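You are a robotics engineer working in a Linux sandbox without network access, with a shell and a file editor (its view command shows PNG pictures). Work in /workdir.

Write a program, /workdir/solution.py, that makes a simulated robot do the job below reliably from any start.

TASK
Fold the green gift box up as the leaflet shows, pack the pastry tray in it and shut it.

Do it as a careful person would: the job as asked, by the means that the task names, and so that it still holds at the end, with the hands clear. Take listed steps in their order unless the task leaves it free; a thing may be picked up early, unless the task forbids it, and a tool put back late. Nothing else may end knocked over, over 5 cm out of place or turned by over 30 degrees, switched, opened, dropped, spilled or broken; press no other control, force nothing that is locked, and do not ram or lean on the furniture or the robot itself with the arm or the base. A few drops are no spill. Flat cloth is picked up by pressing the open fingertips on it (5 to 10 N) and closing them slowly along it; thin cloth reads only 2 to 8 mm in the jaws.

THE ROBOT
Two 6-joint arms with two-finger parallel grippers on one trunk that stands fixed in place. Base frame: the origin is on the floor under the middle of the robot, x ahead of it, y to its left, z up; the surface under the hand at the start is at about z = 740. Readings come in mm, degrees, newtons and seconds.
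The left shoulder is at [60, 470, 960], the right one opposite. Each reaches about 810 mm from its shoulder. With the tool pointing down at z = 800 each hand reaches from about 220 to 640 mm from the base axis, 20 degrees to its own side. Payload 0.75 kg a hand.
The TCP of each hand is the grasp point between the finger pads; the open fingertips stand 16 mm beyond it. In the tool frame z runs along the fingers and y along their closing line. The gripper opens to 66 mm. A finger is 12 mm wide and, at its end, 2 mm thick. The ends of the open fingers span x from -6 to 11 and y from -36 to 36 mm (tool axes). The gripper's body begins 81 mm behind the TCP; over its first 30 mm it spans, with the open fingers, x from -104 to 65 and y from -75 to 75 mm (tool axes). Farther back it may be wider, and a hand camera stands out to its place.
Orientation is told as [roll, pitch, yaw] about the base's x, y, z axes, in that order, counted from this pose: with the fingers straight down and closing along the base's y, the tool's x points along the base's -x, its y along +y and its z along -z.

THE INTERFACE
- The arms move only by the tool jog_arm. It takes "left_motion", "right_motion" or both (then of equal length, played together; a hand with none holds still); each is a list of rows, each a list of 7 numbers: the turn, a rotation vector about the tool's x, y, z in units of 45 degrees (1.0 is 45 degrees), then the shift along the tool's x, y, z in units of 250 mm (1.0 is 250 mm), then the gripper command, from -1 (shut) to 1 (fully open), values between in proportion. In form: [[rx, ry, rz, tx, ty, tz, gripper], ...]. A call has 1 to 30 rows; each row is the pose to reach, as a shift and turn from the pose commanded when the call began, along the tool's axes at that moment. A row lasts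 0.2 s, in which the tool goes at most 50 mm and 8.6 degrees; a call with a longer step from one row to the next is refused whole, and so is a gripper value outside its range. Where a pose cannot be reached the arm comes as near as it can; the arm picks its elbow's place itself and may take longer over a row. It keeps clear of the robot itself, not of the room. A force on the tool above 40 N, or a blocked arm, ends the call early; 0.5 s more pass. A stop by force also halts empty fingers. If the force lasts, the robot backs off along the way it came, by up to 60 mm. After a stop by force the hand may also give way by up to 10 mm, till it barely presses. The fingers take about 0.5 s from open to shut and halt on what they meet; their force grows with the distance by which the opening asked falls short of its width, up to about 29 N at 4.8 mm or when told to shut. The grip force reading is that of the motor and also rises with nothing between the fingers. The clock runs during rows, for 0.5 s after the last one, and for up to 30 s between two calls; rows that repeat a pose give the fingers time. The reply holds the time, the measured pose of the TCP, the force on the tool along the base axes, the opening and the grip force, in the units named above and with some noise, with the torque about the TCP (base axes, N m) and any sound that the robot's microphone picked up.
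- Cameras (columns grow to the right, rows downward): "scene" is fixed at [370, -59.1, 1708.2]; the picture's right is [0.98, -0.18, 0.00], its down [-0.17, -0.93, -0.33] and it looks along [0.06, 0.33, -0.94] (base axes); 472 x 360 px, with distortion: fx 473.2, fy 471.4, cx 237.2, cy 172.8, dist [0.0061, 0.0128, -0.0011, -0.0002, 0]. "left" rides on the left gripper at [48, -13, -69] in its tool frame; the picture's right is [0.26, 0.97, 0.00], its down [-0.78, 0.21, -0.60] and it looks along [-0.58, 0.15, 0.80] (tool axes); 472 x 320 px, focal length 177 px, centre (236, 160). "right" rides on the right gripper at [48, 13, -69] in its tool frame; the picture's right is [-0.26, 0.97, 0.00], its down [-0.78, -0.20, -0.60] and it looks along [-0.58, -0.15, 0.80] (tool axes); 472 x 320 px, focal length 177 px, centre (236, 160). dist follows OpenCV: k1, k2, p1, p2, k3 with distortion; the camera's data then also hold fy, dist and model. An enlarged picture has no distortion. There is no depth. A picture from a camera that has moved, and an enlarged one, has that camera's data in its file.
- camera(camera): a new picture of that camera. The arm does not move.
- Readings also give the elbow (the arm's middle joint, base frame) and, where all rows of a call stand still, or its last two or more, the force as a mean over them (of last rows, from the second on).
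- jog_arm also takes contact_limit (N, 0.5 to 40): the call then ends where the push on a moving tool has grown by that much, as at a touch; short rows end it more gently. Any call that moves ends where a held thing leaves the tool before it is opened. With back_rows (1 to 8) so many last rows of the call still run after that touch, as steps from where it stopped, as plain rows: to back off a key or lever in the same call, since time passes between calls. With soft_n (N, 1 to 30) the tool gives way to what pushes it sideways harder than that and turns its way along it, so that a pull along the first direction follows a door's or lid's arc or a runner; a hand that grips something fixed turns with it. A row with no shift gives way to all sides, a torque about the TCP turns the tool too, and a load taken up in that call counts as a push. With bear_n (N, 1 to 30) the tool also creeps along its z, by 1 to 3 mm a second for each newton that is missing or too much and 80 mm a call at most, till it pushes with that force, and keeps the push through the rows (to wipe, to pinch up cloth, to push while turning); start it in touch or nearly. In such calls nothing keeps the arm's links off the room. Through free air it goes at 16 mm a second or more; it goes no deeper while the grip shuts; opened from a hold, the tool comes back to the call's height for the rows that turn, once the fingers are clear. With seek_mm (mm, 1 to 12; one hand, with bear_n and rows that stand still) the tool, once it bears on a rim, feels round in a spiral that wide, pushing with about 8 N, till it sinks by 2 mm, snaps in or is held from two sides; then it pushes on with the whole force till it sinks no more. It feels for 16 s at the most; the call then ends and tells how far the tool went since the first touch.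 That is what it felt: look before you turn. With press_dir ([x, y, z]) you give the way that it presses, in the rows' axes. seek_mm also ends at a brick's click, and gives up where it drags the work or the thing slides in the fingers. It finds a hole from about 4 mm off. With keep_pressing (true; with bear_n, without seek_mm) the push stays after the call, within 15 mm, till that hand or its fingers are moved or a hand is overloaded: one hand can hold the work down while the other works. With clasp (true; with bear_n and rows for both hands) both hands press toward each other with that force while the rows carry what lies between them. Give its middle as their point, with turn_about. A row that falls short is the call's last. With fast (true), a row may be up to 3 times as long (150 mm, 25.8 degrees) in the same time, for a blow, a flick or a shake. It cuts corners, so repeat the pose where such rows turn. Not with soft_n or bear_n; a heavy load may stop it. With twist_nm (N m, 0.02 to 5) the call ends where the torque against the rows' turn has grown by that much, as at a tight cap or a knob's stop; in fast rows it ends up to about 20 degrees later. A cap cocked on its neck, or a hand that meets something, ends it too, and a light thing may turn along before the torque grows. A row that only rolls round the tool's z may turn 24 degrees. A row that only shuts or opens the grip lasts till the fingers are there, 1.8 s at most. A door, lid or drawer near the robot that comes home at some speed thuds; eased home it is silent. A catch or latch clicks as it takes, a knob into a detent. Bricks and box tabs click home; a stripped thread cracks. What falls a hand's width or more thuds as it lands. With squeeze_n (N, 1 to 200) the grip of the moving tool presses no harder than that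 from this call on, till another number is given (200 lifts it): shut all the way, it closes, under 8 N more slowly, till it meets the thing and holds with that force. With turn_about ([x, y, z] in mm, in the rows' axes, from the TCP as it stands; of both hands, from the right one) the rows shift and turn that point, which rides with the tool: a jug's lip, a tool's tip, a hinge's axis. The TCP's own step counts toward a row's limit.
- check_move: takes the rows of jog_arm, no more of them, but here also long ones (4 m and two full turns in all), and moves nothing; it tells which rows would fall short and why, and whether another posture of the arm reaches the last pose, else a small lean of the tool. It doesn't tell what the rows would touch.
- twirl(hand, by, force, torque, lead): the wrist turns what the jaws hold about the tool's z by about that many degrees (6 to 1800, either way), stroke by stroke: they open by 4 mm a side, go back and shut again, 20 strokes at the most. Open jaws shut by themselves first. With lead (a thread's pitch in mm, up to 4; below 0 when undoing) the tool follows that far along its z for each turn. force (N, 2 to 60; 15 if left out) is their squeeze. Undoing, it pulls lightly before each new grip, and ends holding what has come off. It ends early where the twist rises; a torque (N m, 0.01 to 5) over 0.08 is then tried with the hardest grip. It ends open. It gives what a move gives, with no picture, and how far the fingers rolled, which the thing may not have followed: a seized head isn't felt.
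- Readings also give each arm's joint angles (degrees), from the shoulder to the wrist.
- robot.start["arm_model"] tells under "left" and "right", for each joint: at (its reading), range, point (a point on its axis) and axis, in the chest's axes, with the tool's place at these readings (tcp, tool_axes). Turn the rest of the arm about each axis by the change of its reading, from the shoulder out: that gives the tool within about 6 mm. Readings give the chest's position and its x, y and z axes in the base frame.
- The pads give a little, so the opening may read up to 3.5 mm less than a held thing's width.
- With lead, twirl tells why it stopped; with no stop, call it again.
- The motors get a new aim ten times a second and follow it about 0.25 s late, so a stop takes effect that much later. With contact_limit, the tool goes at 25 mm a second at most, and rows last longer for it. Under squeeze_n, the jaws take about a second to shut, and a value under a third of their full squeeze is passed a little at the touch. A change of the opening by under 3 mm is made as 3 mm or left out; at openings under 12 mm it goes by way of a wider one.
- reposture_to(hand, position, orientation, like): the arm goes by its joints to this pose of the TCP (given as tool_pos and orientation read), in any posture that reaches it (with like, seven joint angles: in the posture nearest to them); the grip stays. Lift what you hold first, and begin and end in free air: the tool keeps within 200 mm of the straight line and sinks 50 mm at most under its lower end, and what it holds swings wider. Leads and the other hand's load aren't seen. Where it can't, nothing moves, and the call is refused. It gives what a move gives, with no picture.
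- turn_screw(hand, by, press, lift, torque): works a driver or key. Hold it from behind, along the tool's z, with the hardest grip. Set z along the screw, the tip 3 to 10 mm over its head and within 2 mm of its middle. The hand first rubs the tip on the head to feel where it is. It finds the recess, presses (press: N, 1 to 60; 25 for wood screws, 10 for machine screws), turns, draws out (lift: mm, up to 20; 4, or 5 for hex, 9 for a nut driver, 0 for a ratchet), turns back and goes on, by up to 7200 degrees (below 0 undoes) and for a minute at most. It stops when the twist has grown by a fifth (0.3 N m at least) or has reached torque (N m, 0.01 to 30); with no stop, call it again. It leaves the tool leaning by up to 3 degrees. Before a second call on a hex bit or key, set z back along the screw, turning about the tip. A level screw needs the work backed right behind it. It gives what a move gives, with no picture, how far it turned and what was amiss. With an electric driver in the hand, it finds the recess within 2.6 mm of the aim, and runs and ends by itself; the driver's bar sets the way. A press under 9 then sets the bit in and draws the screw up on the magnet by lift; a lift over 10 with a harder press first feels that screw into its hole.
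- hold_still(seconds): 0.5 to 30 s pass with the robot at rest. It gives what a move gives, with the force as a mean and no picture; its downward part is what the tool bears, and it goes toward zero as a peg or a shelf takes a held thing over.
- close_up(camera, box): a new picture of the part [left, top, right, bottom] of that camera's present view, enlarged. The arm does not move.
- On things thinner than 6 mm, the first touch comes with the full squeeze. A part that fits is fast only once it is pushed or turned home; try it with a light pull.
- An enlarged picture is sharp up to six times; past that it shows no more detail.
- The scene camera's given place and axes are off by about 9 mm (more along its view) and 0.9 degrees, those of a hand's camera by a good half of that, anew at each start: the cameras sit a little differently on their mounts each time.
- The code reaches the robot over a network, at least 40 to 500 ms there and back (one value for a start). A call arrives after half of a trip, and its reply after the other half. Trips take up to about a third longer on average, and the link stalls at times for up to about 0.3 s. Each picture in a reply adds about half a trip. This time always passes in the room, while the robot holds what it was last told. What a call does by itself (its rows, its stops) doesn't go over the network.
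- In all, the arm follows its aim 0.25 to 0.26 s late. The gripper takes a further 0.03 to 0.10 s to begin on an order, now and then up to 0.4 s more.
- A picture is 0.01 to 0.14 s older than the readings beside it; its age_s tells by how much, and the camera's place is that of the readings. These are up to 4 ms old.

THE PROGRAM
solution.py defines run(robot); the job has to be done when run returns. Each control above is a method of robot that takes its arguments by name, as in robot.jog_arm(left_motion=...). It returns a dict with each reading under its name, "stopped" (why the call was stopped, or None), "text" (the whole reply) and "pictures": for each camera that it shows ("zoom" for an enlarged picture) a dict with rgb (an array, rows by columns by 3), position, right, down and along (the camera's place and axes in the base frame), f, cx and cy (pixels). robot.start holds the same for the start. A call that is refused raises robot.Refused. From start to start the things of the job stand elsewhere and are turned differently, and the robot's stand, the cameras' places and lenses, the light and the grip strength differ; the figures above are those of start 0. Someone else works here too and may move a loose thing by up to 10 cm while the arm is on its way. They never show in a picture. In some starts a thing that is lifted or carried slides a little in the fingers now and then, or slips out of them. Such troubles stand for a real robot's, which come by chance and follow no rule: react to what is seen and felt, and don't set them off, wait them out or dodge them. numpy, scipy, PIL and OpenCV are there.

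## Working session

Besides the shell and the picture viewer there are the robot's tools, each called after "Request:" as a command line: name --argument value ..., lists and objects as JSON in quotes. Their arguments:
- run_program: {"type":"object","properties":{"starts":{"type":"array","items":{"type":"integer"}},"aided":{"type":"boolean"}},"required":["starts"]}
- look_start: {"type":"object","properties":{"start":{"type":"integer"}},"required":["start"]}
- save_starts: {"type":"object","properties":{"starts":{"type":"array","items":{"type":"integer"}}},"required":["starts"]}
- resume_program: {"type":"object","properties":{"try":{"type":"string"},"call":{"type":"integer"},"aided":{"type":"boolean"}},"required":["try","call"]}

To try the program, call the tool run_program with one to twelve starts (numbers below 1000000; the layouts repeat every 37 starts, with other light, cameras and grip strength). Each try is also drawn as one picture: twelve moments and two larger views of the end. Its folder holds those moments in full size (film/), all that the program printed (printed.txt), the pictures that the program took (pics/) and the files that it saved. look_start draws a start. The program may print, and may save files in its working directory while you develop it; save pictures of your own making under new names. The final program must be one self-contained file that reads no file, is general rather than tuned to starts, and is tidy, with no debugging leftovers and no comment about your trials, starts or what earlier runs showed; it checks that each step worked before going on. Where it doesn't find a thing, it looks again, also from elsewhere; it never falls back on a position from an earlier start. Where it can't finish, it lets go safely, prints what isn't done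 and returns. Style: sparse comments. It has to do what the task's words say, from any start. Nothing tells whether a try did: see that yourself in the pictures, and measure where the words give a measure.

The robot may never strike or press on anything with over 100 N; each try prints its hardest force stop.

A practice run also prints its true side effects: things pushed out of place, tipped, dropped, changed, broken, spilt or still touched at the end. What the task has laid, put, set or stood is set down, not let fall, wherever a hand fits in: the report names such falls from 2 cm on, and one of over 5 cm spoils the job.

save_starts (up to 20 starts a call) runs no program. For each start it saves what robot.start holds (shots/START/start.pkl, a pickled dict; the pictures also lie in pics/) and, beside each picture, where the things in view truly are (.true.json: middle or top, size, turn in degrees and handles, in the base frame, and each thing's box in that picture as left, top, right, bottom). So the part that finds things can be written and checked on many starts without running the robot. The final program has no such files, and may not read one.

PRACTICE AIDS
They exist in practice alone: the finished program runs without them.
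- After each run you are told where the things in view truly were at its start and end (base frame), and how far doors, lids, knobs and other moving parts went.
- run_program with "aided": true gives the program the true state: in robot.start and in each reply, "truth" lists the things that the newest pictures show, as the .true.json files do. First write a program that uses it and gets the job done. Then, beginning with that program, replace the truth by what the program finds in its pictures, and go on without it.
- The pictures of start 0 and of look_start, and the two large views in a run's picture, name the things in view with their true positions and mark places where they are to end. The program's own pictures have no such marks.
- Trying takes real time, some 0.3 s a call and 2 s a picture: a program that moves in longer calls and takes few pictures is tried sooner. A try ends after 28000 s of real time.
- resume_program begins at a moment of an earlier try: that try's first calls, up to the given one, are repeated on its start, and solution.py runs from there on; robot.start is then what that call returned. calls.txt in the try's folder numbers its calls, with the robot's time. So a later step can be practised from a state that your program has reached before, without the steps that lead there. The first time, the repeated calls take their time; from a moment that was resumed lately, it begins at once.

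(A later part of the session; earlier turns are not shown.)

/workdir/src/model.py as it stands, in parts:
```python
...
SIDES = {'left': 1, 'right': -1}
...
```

```bash
cd /workdir && ./lg 1 80 | sed -E 's/R?L?[FB]e=(8[0-9]|9[0-9]) //g; s/ tuck=3//g'
```

```text
== runs/043_start3
242.9 squared r[21.4 71.1 47.5] e[-5.6 -0.9 2.5] F[3 3 7] w0 | 387,5 y180 F=83 B=83 lid=-39
245.9 squared r[-30.5 69.9 49.6] e[-3.5 -2.1 4.6] F[6 4 11] w0 | 387,5 y180 F=81 B=83
253.0 bearing r[-18.5 169.6 5.3] e[-0.5 -0.7 -0.8] F[6 15 4] w66 | 387,6 y180 F=82 B=83 lid=-39
255.9 pried r[-21.6 147.7 49.2] e[-3.6 1.7 -1.6] F[-1 7 -2] w66 | 387,8 y181 Lt=18 Li=33 F=82 B=83
259.0 look 289 [0.2 0.3 0.1 0.4] | 387,8 y181 Lt=3 Li=11 F=82 B=83 lid=-39 | est 382.6,4.5 y181.0 F=83 B=80 lid=-39 Li=7 RBe=85
261.0 under r[-3.8 200.1 2.1] e[-3.8 4.9 0.3] F[6 7 5] w0 | 387,8 y181 Lt=3 Li=11 F=82 B=83 lid=-39
262.8 roll (30, 35, 33, 52, 25) r[-4.6 169.1 52.1] e[-4.6 4.6 0.3] F[0 4 -5] w25 | 387,8 y181 Lt=20 Li=34 Lo=18 F=82 B=83
264.5 roll (65, 70, 35, 55, 58) r[-4.4 104.8 60.5] e[-4.4 0.5 2.3] F[5 5 4] w58 | 387,8 y181 Lt=14 Li=23 Lo=79 F=82 B=83
265.7 roll (80, 90, 35, 52, 58) r[-4.7 79.7 48.5] e[-4.7 2.2 2.9] F[6 8 5] w58 | 387,8 y181 Lt=32 Li=33 Lo=92 LFe=103 LBe=104 F=82 B=82
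267.0 roll (90, 110, 37) r[-5.1 68.4 39.3] e[-5.1 -0.1 5.1] F[6 6 5] w51 | 387,8 y181 Lt=68 Li=30 Lo=91 F=82 B=82
267.9 roll (90, 130, 42) r[-6.6 69.8 31.5] e[-6.6 0.5 7.6] F[5 7 6] w43 | 387,8 y181 Lt=81 Li=38 Lo=91 F=82 B=82
268.9 roll (90, 148, 47) r[-7.8 73.3 22.2] e[-7.8 0.7 8. ] F[5 8 6] w34 | 387,8 y181 Lt=84 Li=59 Lo=91 F=82 B=83
272.6 near r[-4.7 74.2 18.2] e[-4.7 -2.7 6.5] F[4 6 4] w24 | 385,12 y181 Lt=90 Li=69 Lo=89 F=83 B=83
274.5 pinched r[-3.1 78.9 20.5] e[-3.1 -5.9 8.2] F[3 5 7] w9 | 383,14 y181 Lt=70 Ro=1 Li=110 Lo=90 F=83 B=83
275.7 light r[-6.1 77.3 25.8] e[-2.9 -1.6 5.4] F[7 10 3] w9 | box 385,15,744 y181 t2 Lt=71 Ro=2 Li=109 Lo=90 F=83 B=83
278.3 borne r[-5.6 77.1 20.1] e[-2.4 -1.7 -0.4] F[1 3 20] w9 | 385,16 y181 Lt=75 Ro=1 Li=106 Lo=90 F=83 B=83
281.0 opened r[-6.6 77.2 19. ] e[-1. 0. -1.] F[5 6 0] w66 | 385,16 y181 Lt=76 Ro=1 Li=103 Lo=90 F=83 B=83
282.8 look 318 [0.3 0.2 0.1 0.5 0.6 0.8 0.4 7.9] | 385,16 y181 Lt=76 Ro=1 Li=103 Lo=90 F=83 | est 381.8,13.2 y181.2 F=84 B=82 lid=-38 Lo=88 Li=90 RBe=85
 !! ['heard: click']
287.1 pressed r[-0.1 84.8 56.6] e[-0.1 0.3 -0.4] F[-5 -5 19] w0 | box 385,16,743 y181 t1 Lt=95 Ro=1 Li=84 Lo=90 F=88 B=88
292.1 look 348 [0.4 0.2 0.1 0.5 0.7 0.9 0.4 8. ] | 385,15 y181 Lt=95 Ro=1 Li=84 Lo=90 tuck=2 | est 380.5,11.6 y180.8 F=89 B=88 lid=-39 Lo=88 Li=90 RBe=85
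297.8 holding r[-9.4 28. 2.2] e[2.6 0. -1. ] F[-3 -2 13] w0 | 385,15 y181 Lt=95 Ro=1 Li=84 Lo=90 F=88 B=88 lid=-40
303.3 bearing l[-17.4 -169.2 5.8] e[0.6 1.1 -0.4] F[5 -13 2] w66 | 385,14 y181 Lt=95 Ro=1 Li=84 Lo=90 F=88 B=88 lid=-40
306.1 pried l[-18.7 -145. 48.8] e[-0.7 0.7 -1.7] F[0 -5 -3] w66 | 385,12 y180 Lt=95 Rt=17 Ri=39 Li=84 Lo=90 F=88 B=88
309.2 look 265 [0.2 0.2 0.1 0.3] | 385,12 y181 Lt=95 Rt=3 Ri=16 Li=84 Lo=90 F=88 B=88 lid=-40 | est 380.9,9.3 y180.6 F=89 B=88 lid=-39 Lo=88 Li=90 Ri=10
311.2 under l[-1.9 -195.9 2.9] e[-1.9 -0.7 1.1] F[5 -3 5] w0 | 385,12 y181 Lt=95 Rt=3 Ri=16 Li=84 Lo=90 F=88 B=88 lid=-40
313.0 roll (30, 35, 33, 52, 25) l[-1.4 -168.5 51. ] e[-1.4 -4. -0.8] F[3 -5 -6] w24 | 385,12 y181 Lt=95 Rt=16 Ri=36 Ro=19 Li=84 Lo=90 F=88 B=88
314.8 roll (65, 70, 35, 55, 58) l[-3.4 -106.2 60.4] e[-3.4 -2. 2.2] F[6 -5 4] w58 | 385,12 y181 Lt=95 Rt=11 Ri=26 Ro=79 Li=84 Lo=90 F=88 B=88
315.9 roll (80, 90, 35, 52, 58) l[-3.8 -80.5 48.7] e[-3.8 -3. 3.1] F[7 -7 5] w58 | 385,12 y181 Lt=95 Rt=32 Ri=38 Ro=90 Li=84 Lo=90 F=88 B=88
317.1 roll (90, 110, 37) l[-2.7 -68.3 38.1] e[-2.7 0.2 4. ] F[3 -6 2] w51 | 385,12 y181 Lt=95 Rt=67 Ri=35 Ro=90 Li=84 Lo=90 F=88 B=88
318.3 roll (90, 130, 42) l[-3.8 -69.1 28.1] e[-3.8 0.1 4.3] F[5 -5 5] w46 | 385,12 y181 Lt=95 Rt=88 Ri=33 Ro=90 Li=84 Lo=90 F=88 B=88
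319.8 roll (90, 148, 47) l[-3. -72.1 19.8] e[-3. 0.4 5.6] F[6 -9 5] w35 | 385,12 y181 Lt=95 Rt=99 Ri=42 Ro=90 Li=84 Lo=90 F=88 B=88
322.9 near l[-2.1 -73.3 17.4] e[-2.1 3.5 5.8] F[5 -7 4] w26 | 385,9 y181 Lt=95 Rt=99 Ri=57 Ro=90 Li=84 Lo=90 F=88 B=88
324.7 pinched l[-1.7 -75.2 23. ] e[-1.7 9.6 10.7] F[5 -6 6] w22 | box 385,9,743 y181 t1 Lt=95 Rt=98 Ri=63 Ro=89 Li=84 Lo=90 F=89 B=88
325.8 light l[-3.7 -75. 27.2] e[-2. 0.2 4.2] F[7 -11 3] w23 | box 386,9,745 y180 t2 Lt=95 Rt=97 Ri=63 Ro=89 Li=84 Lo=90 F=89 B=88
328.4 borne l[-3.1 -74.6 20.9] e[-1.3 0.6 -2.1] F[-1 -1 19] w24 | 386,8 y181 Lt=95 Rt=94 Ri=66 Ro=90 Li=84 Lo=90 F=89 B=88
331.2 opened l[-4.1 -75.7 18.2] e[-1. -1.1 -2.7] F[0 0 -1] w66 | 386,4 y181 Lt=94 Rt=79 Ri=100 Ro=90 Li=85 Lo=90 F=89 B=88
332.9 look 308 [1. 0.2 0.1 1.1 1.1 1.1 0.3 7.9] | 386,4 y181 Lt=94 Rt=79 Ri=100 Ro=90 Li=85 Lo=90 F=89 | est 382.3,-0.1 y180.6 F=90 B=87 lid=-38 Lo=88 Li=90 Ro=89 Ri=9
 !! ['heard: click']
337.3 pressed l[0.1 -84.4 57.3] e[0.1 0.1 0.3] F[0 -2 19] w0 | 386,4 y181 Lt=94 Rt=95 Ri=84 Ro=90 Li=85 Lo=90 F=89
342.5 look 257 [0.8 0.2 0.1 0.9 0.9 1. 0.4 8. ] | 385,5 y181 Lt=94 Rt=95 Ri=84 Ro=90 Li=85 Lo=90 tuck=2 | est 380.6,2.0 y180.9 F=90 B=89 lid=-40 Lo=88 Li=90 Ro=89 Ri=9
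```

```bash
cd /workdir
ls runs/043_start3/film; ls runs/02[0-4]*/pics | head -60 | tr '\n' ' '; python3 - <<'E'
import cv2,glob,numpy as np
a=cv2.imread(sorted(glob.glob('/workdir/runs/043_start3/film/*'))[-1]); b=cv2.imread('/workdir/runs/036_start3/pics/197_right.png')[185:260,0:110]
b=cv2.resize(b,None,fx=5,fy=5,interpolation=cv2.INTER_CUBIC); a=cv2.resize(a,None,fx=700/a.shape[1],fy=700/a.shape[1])
t=np.zeros((max(a.shape[0],b.shape[0]),a.shape[1]+b.shape[1],3),np.uint8); t[:a.shape[0],:700]=a; t[:b.shape[0],700:]=b
cv2.imwrite('/workdir/v/a.png',t)
E
```

```text
00_240s.png
01_253s.png
02_253s.png
03_267s.png
04_281s.png
05_281s.png
06_298s.png
07_298s.png
08_315s.png
09_333s.png
10_333s.png
11_343s.png
runs/020_start3/pics: 088_right.json 088_right.png 089_left.json 089_left.png 090_zoom.json 090_zoom.png 101_right.json 101_right.png 102_left.json 102_left.png 103_zoom.json 103_zoom.png  runs/021_start3/pics: 080_right.json 080_right.png 081_left.json 081_left.png 082_zoom.json 082_zoom.png 093_right.json 093_right.png 094_left.json 094_left.png 095_zoom.json 095_zoom.png  runs/022_start3/pics: 078_zoom.json 078_zoom.png  runs/024_start3/pics: 077_right.json 077_right.png 078_left.json 078_left.png 079_zoom.json 079_zoom.png 090_right.json 090_right.png 091_left.json 091_left.png 092_zoom.json 092_zoom.png 
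```

View /workdir/v/a.png

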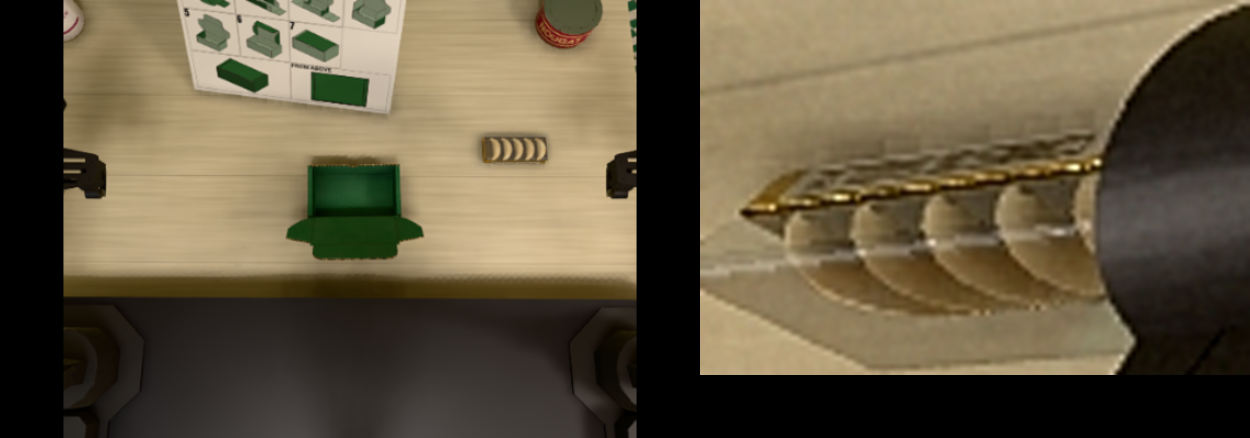

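```bash
cd /workdir && ls && wc -l src/*.py && cat mk.sh lg
```

```text
__pycache__
an1.py
an2.py
an3.py
an4.py
cal1.py
cal2.py
d1.py
d2.py
dry.py
f1.py
f2.py
geo.py
lg
lib.py
mk.sh
mont.py
outl.py
pics
rect.py
res.py
runs
shots
solution.py
src
start0
t1.py
t2.py
t3.py
top.py
v
  201 src/arm.py
  127 src/arm_old.py
   67 src/dbg.py
    6 src/e.py
   21 src/e2.py
   28 src/e3.py
   35 src/e4.py
  126 src/eyes.py
   38 src/fing.py
  161 src/fold1.py
  125 src/fold2.py
    2 src/fold9.py
  187 src/job.py
   77 src/kin.py
   70 src/model.py
  129 src/see.py
    1 src/state.py
   47 src/tray.py
 1448 total
#!/bin/bash
cd /workdir; for f in kin model see fing arm eyes tray job $(ls src | grep -o '^fold[a-z0-9]*') dbg "$@"; do cat src/$f.py; echo; echo; done > solution.py; python3 -m py_compile solution.py
#!/bin/bash
cd /workdir; for d in $(ls -d runs/* | tail -${1:-1}); do echo "== $d"; sed -E 's/ tray [-0-9,]+ y[-0-9]+ t[0-9]+//; s/box ([0-9]+,-?[0-9]+),74[0-2] /\1 /; s/ t0 / /; s/\[ +/[/g; s/  +/ /g' $d/log.txt | grep -v '^ *[~^]*$' | cut -c1-230 | tail -${2:-70}; done
```

```bash
cd /workdir && cat src/kin.py src/model.py src/arm.py
```

```text
import re

import cv2
import numpy as np
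from scipy.optimize import least_squares
from scipy.spatial.transform import Rotation

DOWN = np.diag([-1.0, 1.0, -1.0])
JOINTS = [0, 1, 3, 4, 5, 6]


def rot(v):
    return Rotation.from_rotvec(v).as_matrix()


def rotvec(R):
    return Rotation.from_matrix(R).as_rotvec()


def turn(axis, degrees):
    return rot(np.radians(degrees) * unit(axis))


def unit(v):
    v = np.asarray(v, float)
    return v / np.linalg.norm(v)


def from_rpy(angles):
    return Rotation.from_euler('xyz', angles, degrees=True).as_matrix() @ DOWN


def to_rpy(R):
    return Rotation.from_matrix(R @ DOWN).as_euler('xyz', degrees=True)


class Chain:
    """Forward and inverse kinematics of one arm, in the base frame."""

    def __init__(self, model, chest):
        self.at = np.radians(model['at'])[JOINTS]
        self.range = np.radians(model['range'])[JOINTS]
        self.points = np.array(model['point'])[JOINTS] + chest
        self.axes = np.array([unit(model['axis'][j]) for j in JOINTS])
        self.tcp = np.array(model['tcp']) + chest
        self.tool = Rotation.from_matrix(np.array(model['tool_axes']).T).as_matrix()
        self.skew = [np.cross(np.eye(3), a) for a in self.axes]

    def links(self, q):
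        R, t, points, axes = np.eye(3), np.zeros(3), [], []
        for p, a, K, d in zip(self.points, self.axes, self.skew, q - self.at):
            points.append(R @ p + t)
            axes.append(R @ a)
            step = np.eye(3) + np.sin(d) * K + (1 - np.cos(d)) * K @ K
            t = t + R @ (p - step @ p)
            R = R @ step
        return R @ self.tcp + t, R @ self.tool, np.array(points), np.array(axes)

    def pose(self, q):
        return self.links(q)[:2]

    def jacobian(self, q):
        p, _, points, axes = self.links(q)
        return np.vstack([np.cross(axes, p - points).T, axes.T])

    def solve(self, p, R, q, steps=40):
        q = np.array(q, float)
        scale = np.array([1, 1, 1, 200, 200, 200.0])
        for _ in range(steps):
            tcp, tool, points, axes = self.links(q)
            error = np.r_[p - tcp, rotvec(R @ tool.T)] * scale
            if np.abs(error).max() < 0.005:
                break
            J = np.vstack([np.cross(axes, tcp - points).T, axes.T]) * scale[:, None]
            step = np.linalg.solve(J.T @ J + 4 * np.eye(6), J.T @ error)
            q += step * min(1, 0.35 / np.abs(step).max())
        return q
CARD = 2.6
SIDES = {'left': 1, 'right': -1}


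def mirrored(half):
    return half + [(u, -v) for u, v in half[::-1]]


def make_panels():
    """name: (parent, point on the crease, crease axis, outline), flat; u points to the lid, v to the left."""
    notch = [(-106.4, 11.6), (-101.2, 9.7), (-97.2, 5.9), (-95.7, 1)]
    tuck = [(206.2, 72.2), (232, 72.2), (240.7, 70.7), (247.7, 66.3), (253.2, 58.5), (254.9, 49)]
    ear = [(55, 85), (55, 128), (59, 132), (88.5, 132), (102.7, 107), (104, 85)]
    wing = [(109.8, 77), (110.7, 85), (113.3, 90.7), (119.7, 99.4), (129.6, 108.5), (141.6, 117),
            (151.7, 122.5), (183, 122.5), (199.5, 77)]
    panels = {
        'base': (None, (0, 0), (0, 1), mirrored([(-51.5, 88.2), (51.5, 88.2)])),
        'front': ('base', (-51.5, 0), (0, 1), mirrored([(-51.5, 85), (-106.4, 85)] + notch)),
        'back': ('base', (51.5, 0), (0, -1), mirrored([(51.5, 85), (106.5, 85)])),
        'lid': ('back', (106.5, 0), (0, -1), mirrored([(106.5, 77.4), (206.2, 77.4)])),
        'tuck': ('lid', (206.2, 0), (0, -1), mirrored(tuck))}
    for side, s in SIDES.items():
        strip = lambda u0, v0, u1, v1: [(-u0, v0), (-u1, v1), (u1, v1), (u0, v0)]
        for name, parent, at, outline in [
                ('front ear', 'front', 85, [(-u, v) for u, v in ear]), ('back ear', 'back', 85, ear),
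                ('wing', 'lid', 77, wing), ('outer', 'base', 88.2, strip(52.9, 88.2, 52.7, 143.3)),
                ('top', side + ' outer', 143.3, strip(48.8, 143.3, 48.4, 150.1)),
                ('inner', side + ' top', 150.1, strip(48.4, 150.1, 45.4, 202.8))]:
            panels[f'{side} {name}'] = (parent, (0, s * at), (s, 0), [(u, s * v) for u, v in outline])
    return {name: (parent, np.array([*at, 0.0]), np.array([*axis, 0.0]), np.array([[*p, 0.0] for p in outline]))
            for name, (parent, at, axis, outline) in panels.items()}


PANELS = make_panels()


class Box:
    """The box's place on the table and its crease angles in degrees."""

    def __init__(self, x, y, yaw, table):
        self.state = {'x': x, 'y': y, 'z': table + CARD / 2, 'yaw': yaw, 'pitch': 0.0, 'roll': 0.0}
        self.state.update({name: 0.0 for name in PANELS if name != 'base' and not name.endswith('inner')})

    def frames(self, state=None):
        s = state or self.state
        R = Rotation.from_euler('xyz', [s['roll'], s['pitch'], s['yaw']], degrees=True).as_matrix()
        frames = {'base': (R, np.array([s['x'], s['y'], s['z']]))}
        for name, (parent, at, axis, _) in PANELS.items():
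            if parent:
                R, t = frames[parent]
                c, n = np.cos(a := np.radians(s[name.replace('inner', 'top')])), np.sin(a)
                step = c * np.eye(3) + n * np.cross(np.eye(3), axis) + (1 - c) * np.outer(axis, axis)
                frames[name] = R @ step, t + R @ (at - step @ at)
        return frames

    def corners(self):
        return np.vstack([PANELS[name][3] @ R.T + t for name, (R, t) in self.frames().items()])

    def axes(self):
        return turn(UP, self.state['yaw'])

    def at(self, u, v, height):
        """A point in the frame of the box, this high over the table."""
        return np.array([self.state['x'], self.state['y'], TABLE]) + self.axes() @ [u, v, height]

    def fit(self, views, names, spread, reaches):
        scene = lambda x: (self.frames({**self.state, **dict(zip(names, x))}), [(view.p, view.R) for view in views])
        x, count, info = fit_edges(views, scene, [self.state[name] for name in names], spread, reaches)
        self.state.update(zip(names, x))
        return count, dict(zip(names, np.sqrt(np.diag(np.linalg.inv(info)))))
TABLE = 740.0
UP = np.array([0.0, 0.0, 1.0])
TIP = np.array([3.3, 0.0, 16.4])
OPEN = 66.0
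PLAY = np.radians([0.22, 0.58, 0.52, 0.2, 0.15, 0.35])
STIFFNESS = np.array([70, 260, 230, 78, 37, 10.0])
REACH = 592
BODY = np.array([[x, y * k, z] for k in (1, -1) for x, y, z in [(35, 75, -97), (-35, 75, -97), (62, 20, -85), (-107, 25, -116)]])


class Failed(Exception):
    pass


def hand_axes(back, across):
    """Tool axes from the direction toward the wrist and the rough direction of the tool's y."""
    z = -unit(back)
    y = unit(across - np.dot(across, z) * z)
    return np.array([np.cross(y, z), y, z]).T


def leaning(azimuth, degrees):
    a, b = np.radians([azimuth, degrees])
    return np.array([np.cos(a) * np.sin(b), np.sin(a) * np.sin(b), np.cos(b)])


class Arm:
    """One arm in calibrated coordinates, with feed-forward for its sag and joint friction."""

    def __init__(self, name, start):
        self.name, self.side = name, SIDES[name]
        self.chain = Chain(start['arm_model'][name], np.array(start['chest position']))
        self.shoulder = self.chain.points[1]
        self.errors = np.zeros(15)
        self.grip = min(start[name + '_gripper_width'], OPEN)
        self.read(start)
        self.resync()

    def read(self, reply):
        self.told = np.array(reply[self.name + '_tool_pos'], float), from_rpy(reply[self.name + '_orientation'])
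        self.q = self.chain.solve(*self.told, np.radians(reply[self.name + '_joint angles'])[JOINTS])
        self.width = reply[self.name + '_gripper_width']
        self.force = np.array(reply[self.name + '_wrist_force'], float)

    def resync(self):
        self.want, self.way, self.push = self.q.copy(), np.zeros(6), np.zeros(3)
        self.cmd = self.chain.pose(self.q + 0.8 * self.sag(self.q))
        self.adrift = True

    def pose(self, q=None, errors=None):
        """True fingertip centre and tool axes at the joint readings q."""
        errors = self.errors if errors is None else errors
        p, R = self.chain.pose((self.q if q is None else q) + np.radians(errors[:6]))
        return p + R @ TIP + errors[6:9], R

    def mount(self, errors=None):
        errors = self.errors if errors is None else errors
        return MOUNT[self.name][0] + errors[9:12], rot(np.radians(errors[12:])) @ MOUNT[self.name][1]

    def eye(self, q=None, errors=None):
        (tip, R), (p, axes) = self.pose(q, errors), self.mount(errors)
        return tip + R @ (p - TIP), R @ axes

    def aim(self):
        return self.pose(self.want)

    def solve(self, tip, R, near):
        bias = np.radians(self.errors[:6])
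        return self.chain.solve(tip - R @ TIP - self.errors[6:9], R, near + bias) - bias

    def posture(self, tip, R):
        """Joint angles for a pose with the elbow up and the wrist bent down, or None."""
        arm = tip - 216 * R[:, 2] - self.shoulder
        if not 215 < np.linalg.norm(arm) < REACH:
            return None
        q = np.array([self.chain.axes[0, 2] * np.arctan2(arm[1], arm[0]), 0, 1.7, 0, 0, 0])
        for _ in range(12):
            _, _, points, axes = self.chain.links(q)
            J = np.cross(axes[1:3], points[4] - points[1:3]).T
            q[1:3] += np.clip(np.linalg.lstsq(J, self.shoulder + arm - points[4], rcond=None)[0], -0.4, 0.4)
        _, tool, _, axes = self.chain.links(q)
        frame = np.array([np.cross(axes[4], axes[3]), axes[4], axes[3]]).T
        q[3:] = Rotation.from_matrix(frame.T @ R @ tool.T @ frame).as_euler('ZYZ') * [1, 1, np.sign(axes[5] @ axes[3])]
        q = self.solve(tip, R, q)
        fits = (q > self.chain.range[:, 0] + 0.08).all() and (q < self.chain.range[:, 1] - 0.08).all()
        return q if fits and q[4] > 0.25 and np.linalg.norm(self.pose(q)[0] - tip) < 0.5 else None

    def sag(self, q):
        tcp, tool, points, axes = self.chain.links(q)
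        lever = lambda j, x: np.cross(axes[j], x - points[j])[2] / 1000
        hand = tcp - 100 * tool[:, 2]
        return np.radians([0, 1.0 * lever(1, hand) + 3.2 * lever(1, points[2]), 2.4 * lever(2, hand),
                           2.0 * lever(3, hand), 2.0 * lever(4, hand), 0])

    def command(self, q):
        self.way = np.clip(self.way + (q - self.want) / np.radians(0.15), -1, 1)
        self.want = q
        tcp, tool, points, axes = self.chain.links(q)
        strain = np.cross(axes, tcp + tool @ TIP - points) @ self.push / 1000 / STIFFNESS
        return self.chain.pose(q + self.sag(q) + self.way * PLAY + strain)

    def rows(self, track, shares):
        """Rows for jog_arm at these shares of a track."""
        (p0, R0), rows = self.cmd, []
        for share in shares:
            row = np.array([np.interp(share * track[-1, 0], track[:, 0], column) for column in track.T])
            self.grip, self.push = row[7], row[8:]
            (p, R), (p1, R1) = self.cmd, self.command(row[1:7])
            shift, spun = p1 - p, rotvec(R.T @ R1)
            k = 1 / max(1, np.linalg.norm(shift) / 49.5, np.degrees(np.linalg.norm(spun)) / 8.5)
            self.cmd = p, R = p + k * shift, R @ rot(k * spun)
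            rows.append(np.r_[rotvec(R0.T @ R) / (np.pi / 4), R0.T @ (p - p0) / 250,
                              np.clip(2 * self.grip / OPEN - 1, -1, 1)].tolist())
        return rows

    def track(self, goals, speed, spin, row=None):
        """Rows of time, joint angles, opening and push, straight through goals of (tip, axes, opening, push, time)."""
        rows = [np.r_[0, self.want, self.grip, self.push] if row is None else row]
        tip, R = self.pose(rows[0][1:7])
        for goal in goals:
            old = tip, R, rows[-1][7], rows[-1][8:], 1e-3
            tip1, R1, grip, push, least = (a if b is None else b for a, b in zip(old, (*goal, None, None, None, None)))
            shift, spun, extras = np.subtract(tip1, tip), rotvec(R.T @ R1), rows[-1][7:]
            change = np.r_[grip, push] - extras
            time = max(np.linalg.norm(shift) / speed, np.degrees(np.linalg.norm(spun)) / spin,
                       abs(change[0]) / 100, np.linalg.norm(change[1:]) / 15, least)
            count = int(np.ceil(time / 0.1))
            for k in np.arange(1, count + 1) / count:
                q = self.solve(tip + k * shift, R @ rot(k * spun), rows[-1][1:7])
                rows.append(np.r_[rows[-1][0] + time / count, q, extras + k * change])
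            tip, R = np.array(tip1, float), R1
        return np.array(rows)

    def swing(self, tip, R, grip, height):
        """Like track: up to a clear height, over by the joints, and down to the pose."""
        start, above = self.aim()[0], np.r_[tip[:2], max(tip[2], height)]
        goal = self.posture(above, R)
        if goal is None:
            raise Failed(f'the {self.name} hand cannot reach {np.round(tip)}')
        rows = list(self.track([(np.r_[start[:2], max(start[2], height)], None, None, np.zeros(3))], 150, 40))
        first, last = rows[-1][1:], np.r_[goal, self.grip if grip is None else grip, 0, 0, 0]
        floor = min(max(start[2], height), above[2])
        for k in np.linspace(0, 1, 25)[1:]:
            row = first + k * (last - first)
            (p, A), (p0, A0) = self.pose(row[:6]), self.pose(rows[-1][1:7])
            if p[2] < floor:
                p = np.r_[p[:2], floor]
                row[:6] = self.solve(p, A, row[:6])
            time = max(np.linalg.norm(p - p0) / 210, np.degrees(np.linalg.norm(rotvec(A0.T @ A))) / 39,
                       np.degrees(np.abs(row[:6] - rows[-1][1:7]).max()) / 70, 1e-3)
            rows.append(np.r_[rows[-1][0] + time, row])
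        return np.vstack([rows, self.track([(tip,)], 130, 40, rows[-1])[1:]])


class Rig:
    """Both arms and the calls that move them."""

    def __init__(self, robot):
        self.robot = robot
        self.arms = {name: Arm(name, robot.start) for name in SIDES}
        self.left, self.right = self.arms.values()
        self.reply, self.carrying = robot.start, False

    def take(self, reply):
        self.reply = reply
        for arm in self.arms.values():
            arm.read(reply)
        TRACE(self)
        return reply

    def place(self, arm, tip, R):
        q = arm.posture(tip, R)
        p, axes = arm.chain.pose(q + arm.sag(q))
        like = np.degrees(np.insert(q, 2, 0)).tolist()
        self.take(self.robot.reposture_to(hand=arm.name, position=p.tolist(), orientation=to_rpy(axes).tolist(), like=like))
        arm.cmd, arm.want, arm.way, arm.push = (p, axes), q, np.zeros(6), np.zeros(3)
        arm.adrift = False

    def move(self, paths, speed=120, spin=38, rest=0, **options):
        return self.play({arm: arm.track(goals, speed, spin) for arm, goals in paths.items()}, rest, **options)

    def travel(self, goals, height=TABLE + 100, rest=0):
        return self.play({arm: arm.swing(*(*goal, None)[:3], height) for arm, goal in goals.items()}, rest)

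    def play(self, tracks, rest=0, **options):
        """Send the tracks, stretched to end together. Card that only comes off a finger does not end them."""
        count = max(1, int(np.ceil(max(track[-1, 0] for track in tracks.values()) / 0.2)))
        shares = np.minimum(np.arange(1, count + rest + 1) / count, 1)
        while len(shares):
            done = int(np.ceil(len(shares) / np.ceil(len(shares) / 30)))
            motions = {arm.name + '_motion': arm.rows(track, shares[:done]) for arm, track in tracks.items()}
            reply = self.take(self.robot.jog_arm(**motions, **options))
            trouble = reply['stopped'] or ('a pose was out of reach' if 'out of reach' in reply['text'] else None)
            if trouble:
                for arm in tracks:
                    arm.resync()
                row = re.search(r'row (\d+).*held thing left', trouble)
                if not row or self.carrying:
                    raise Failed(trouble)
                done = max(1, int(row[1]) - 1)
            shares = shares[done:]
```

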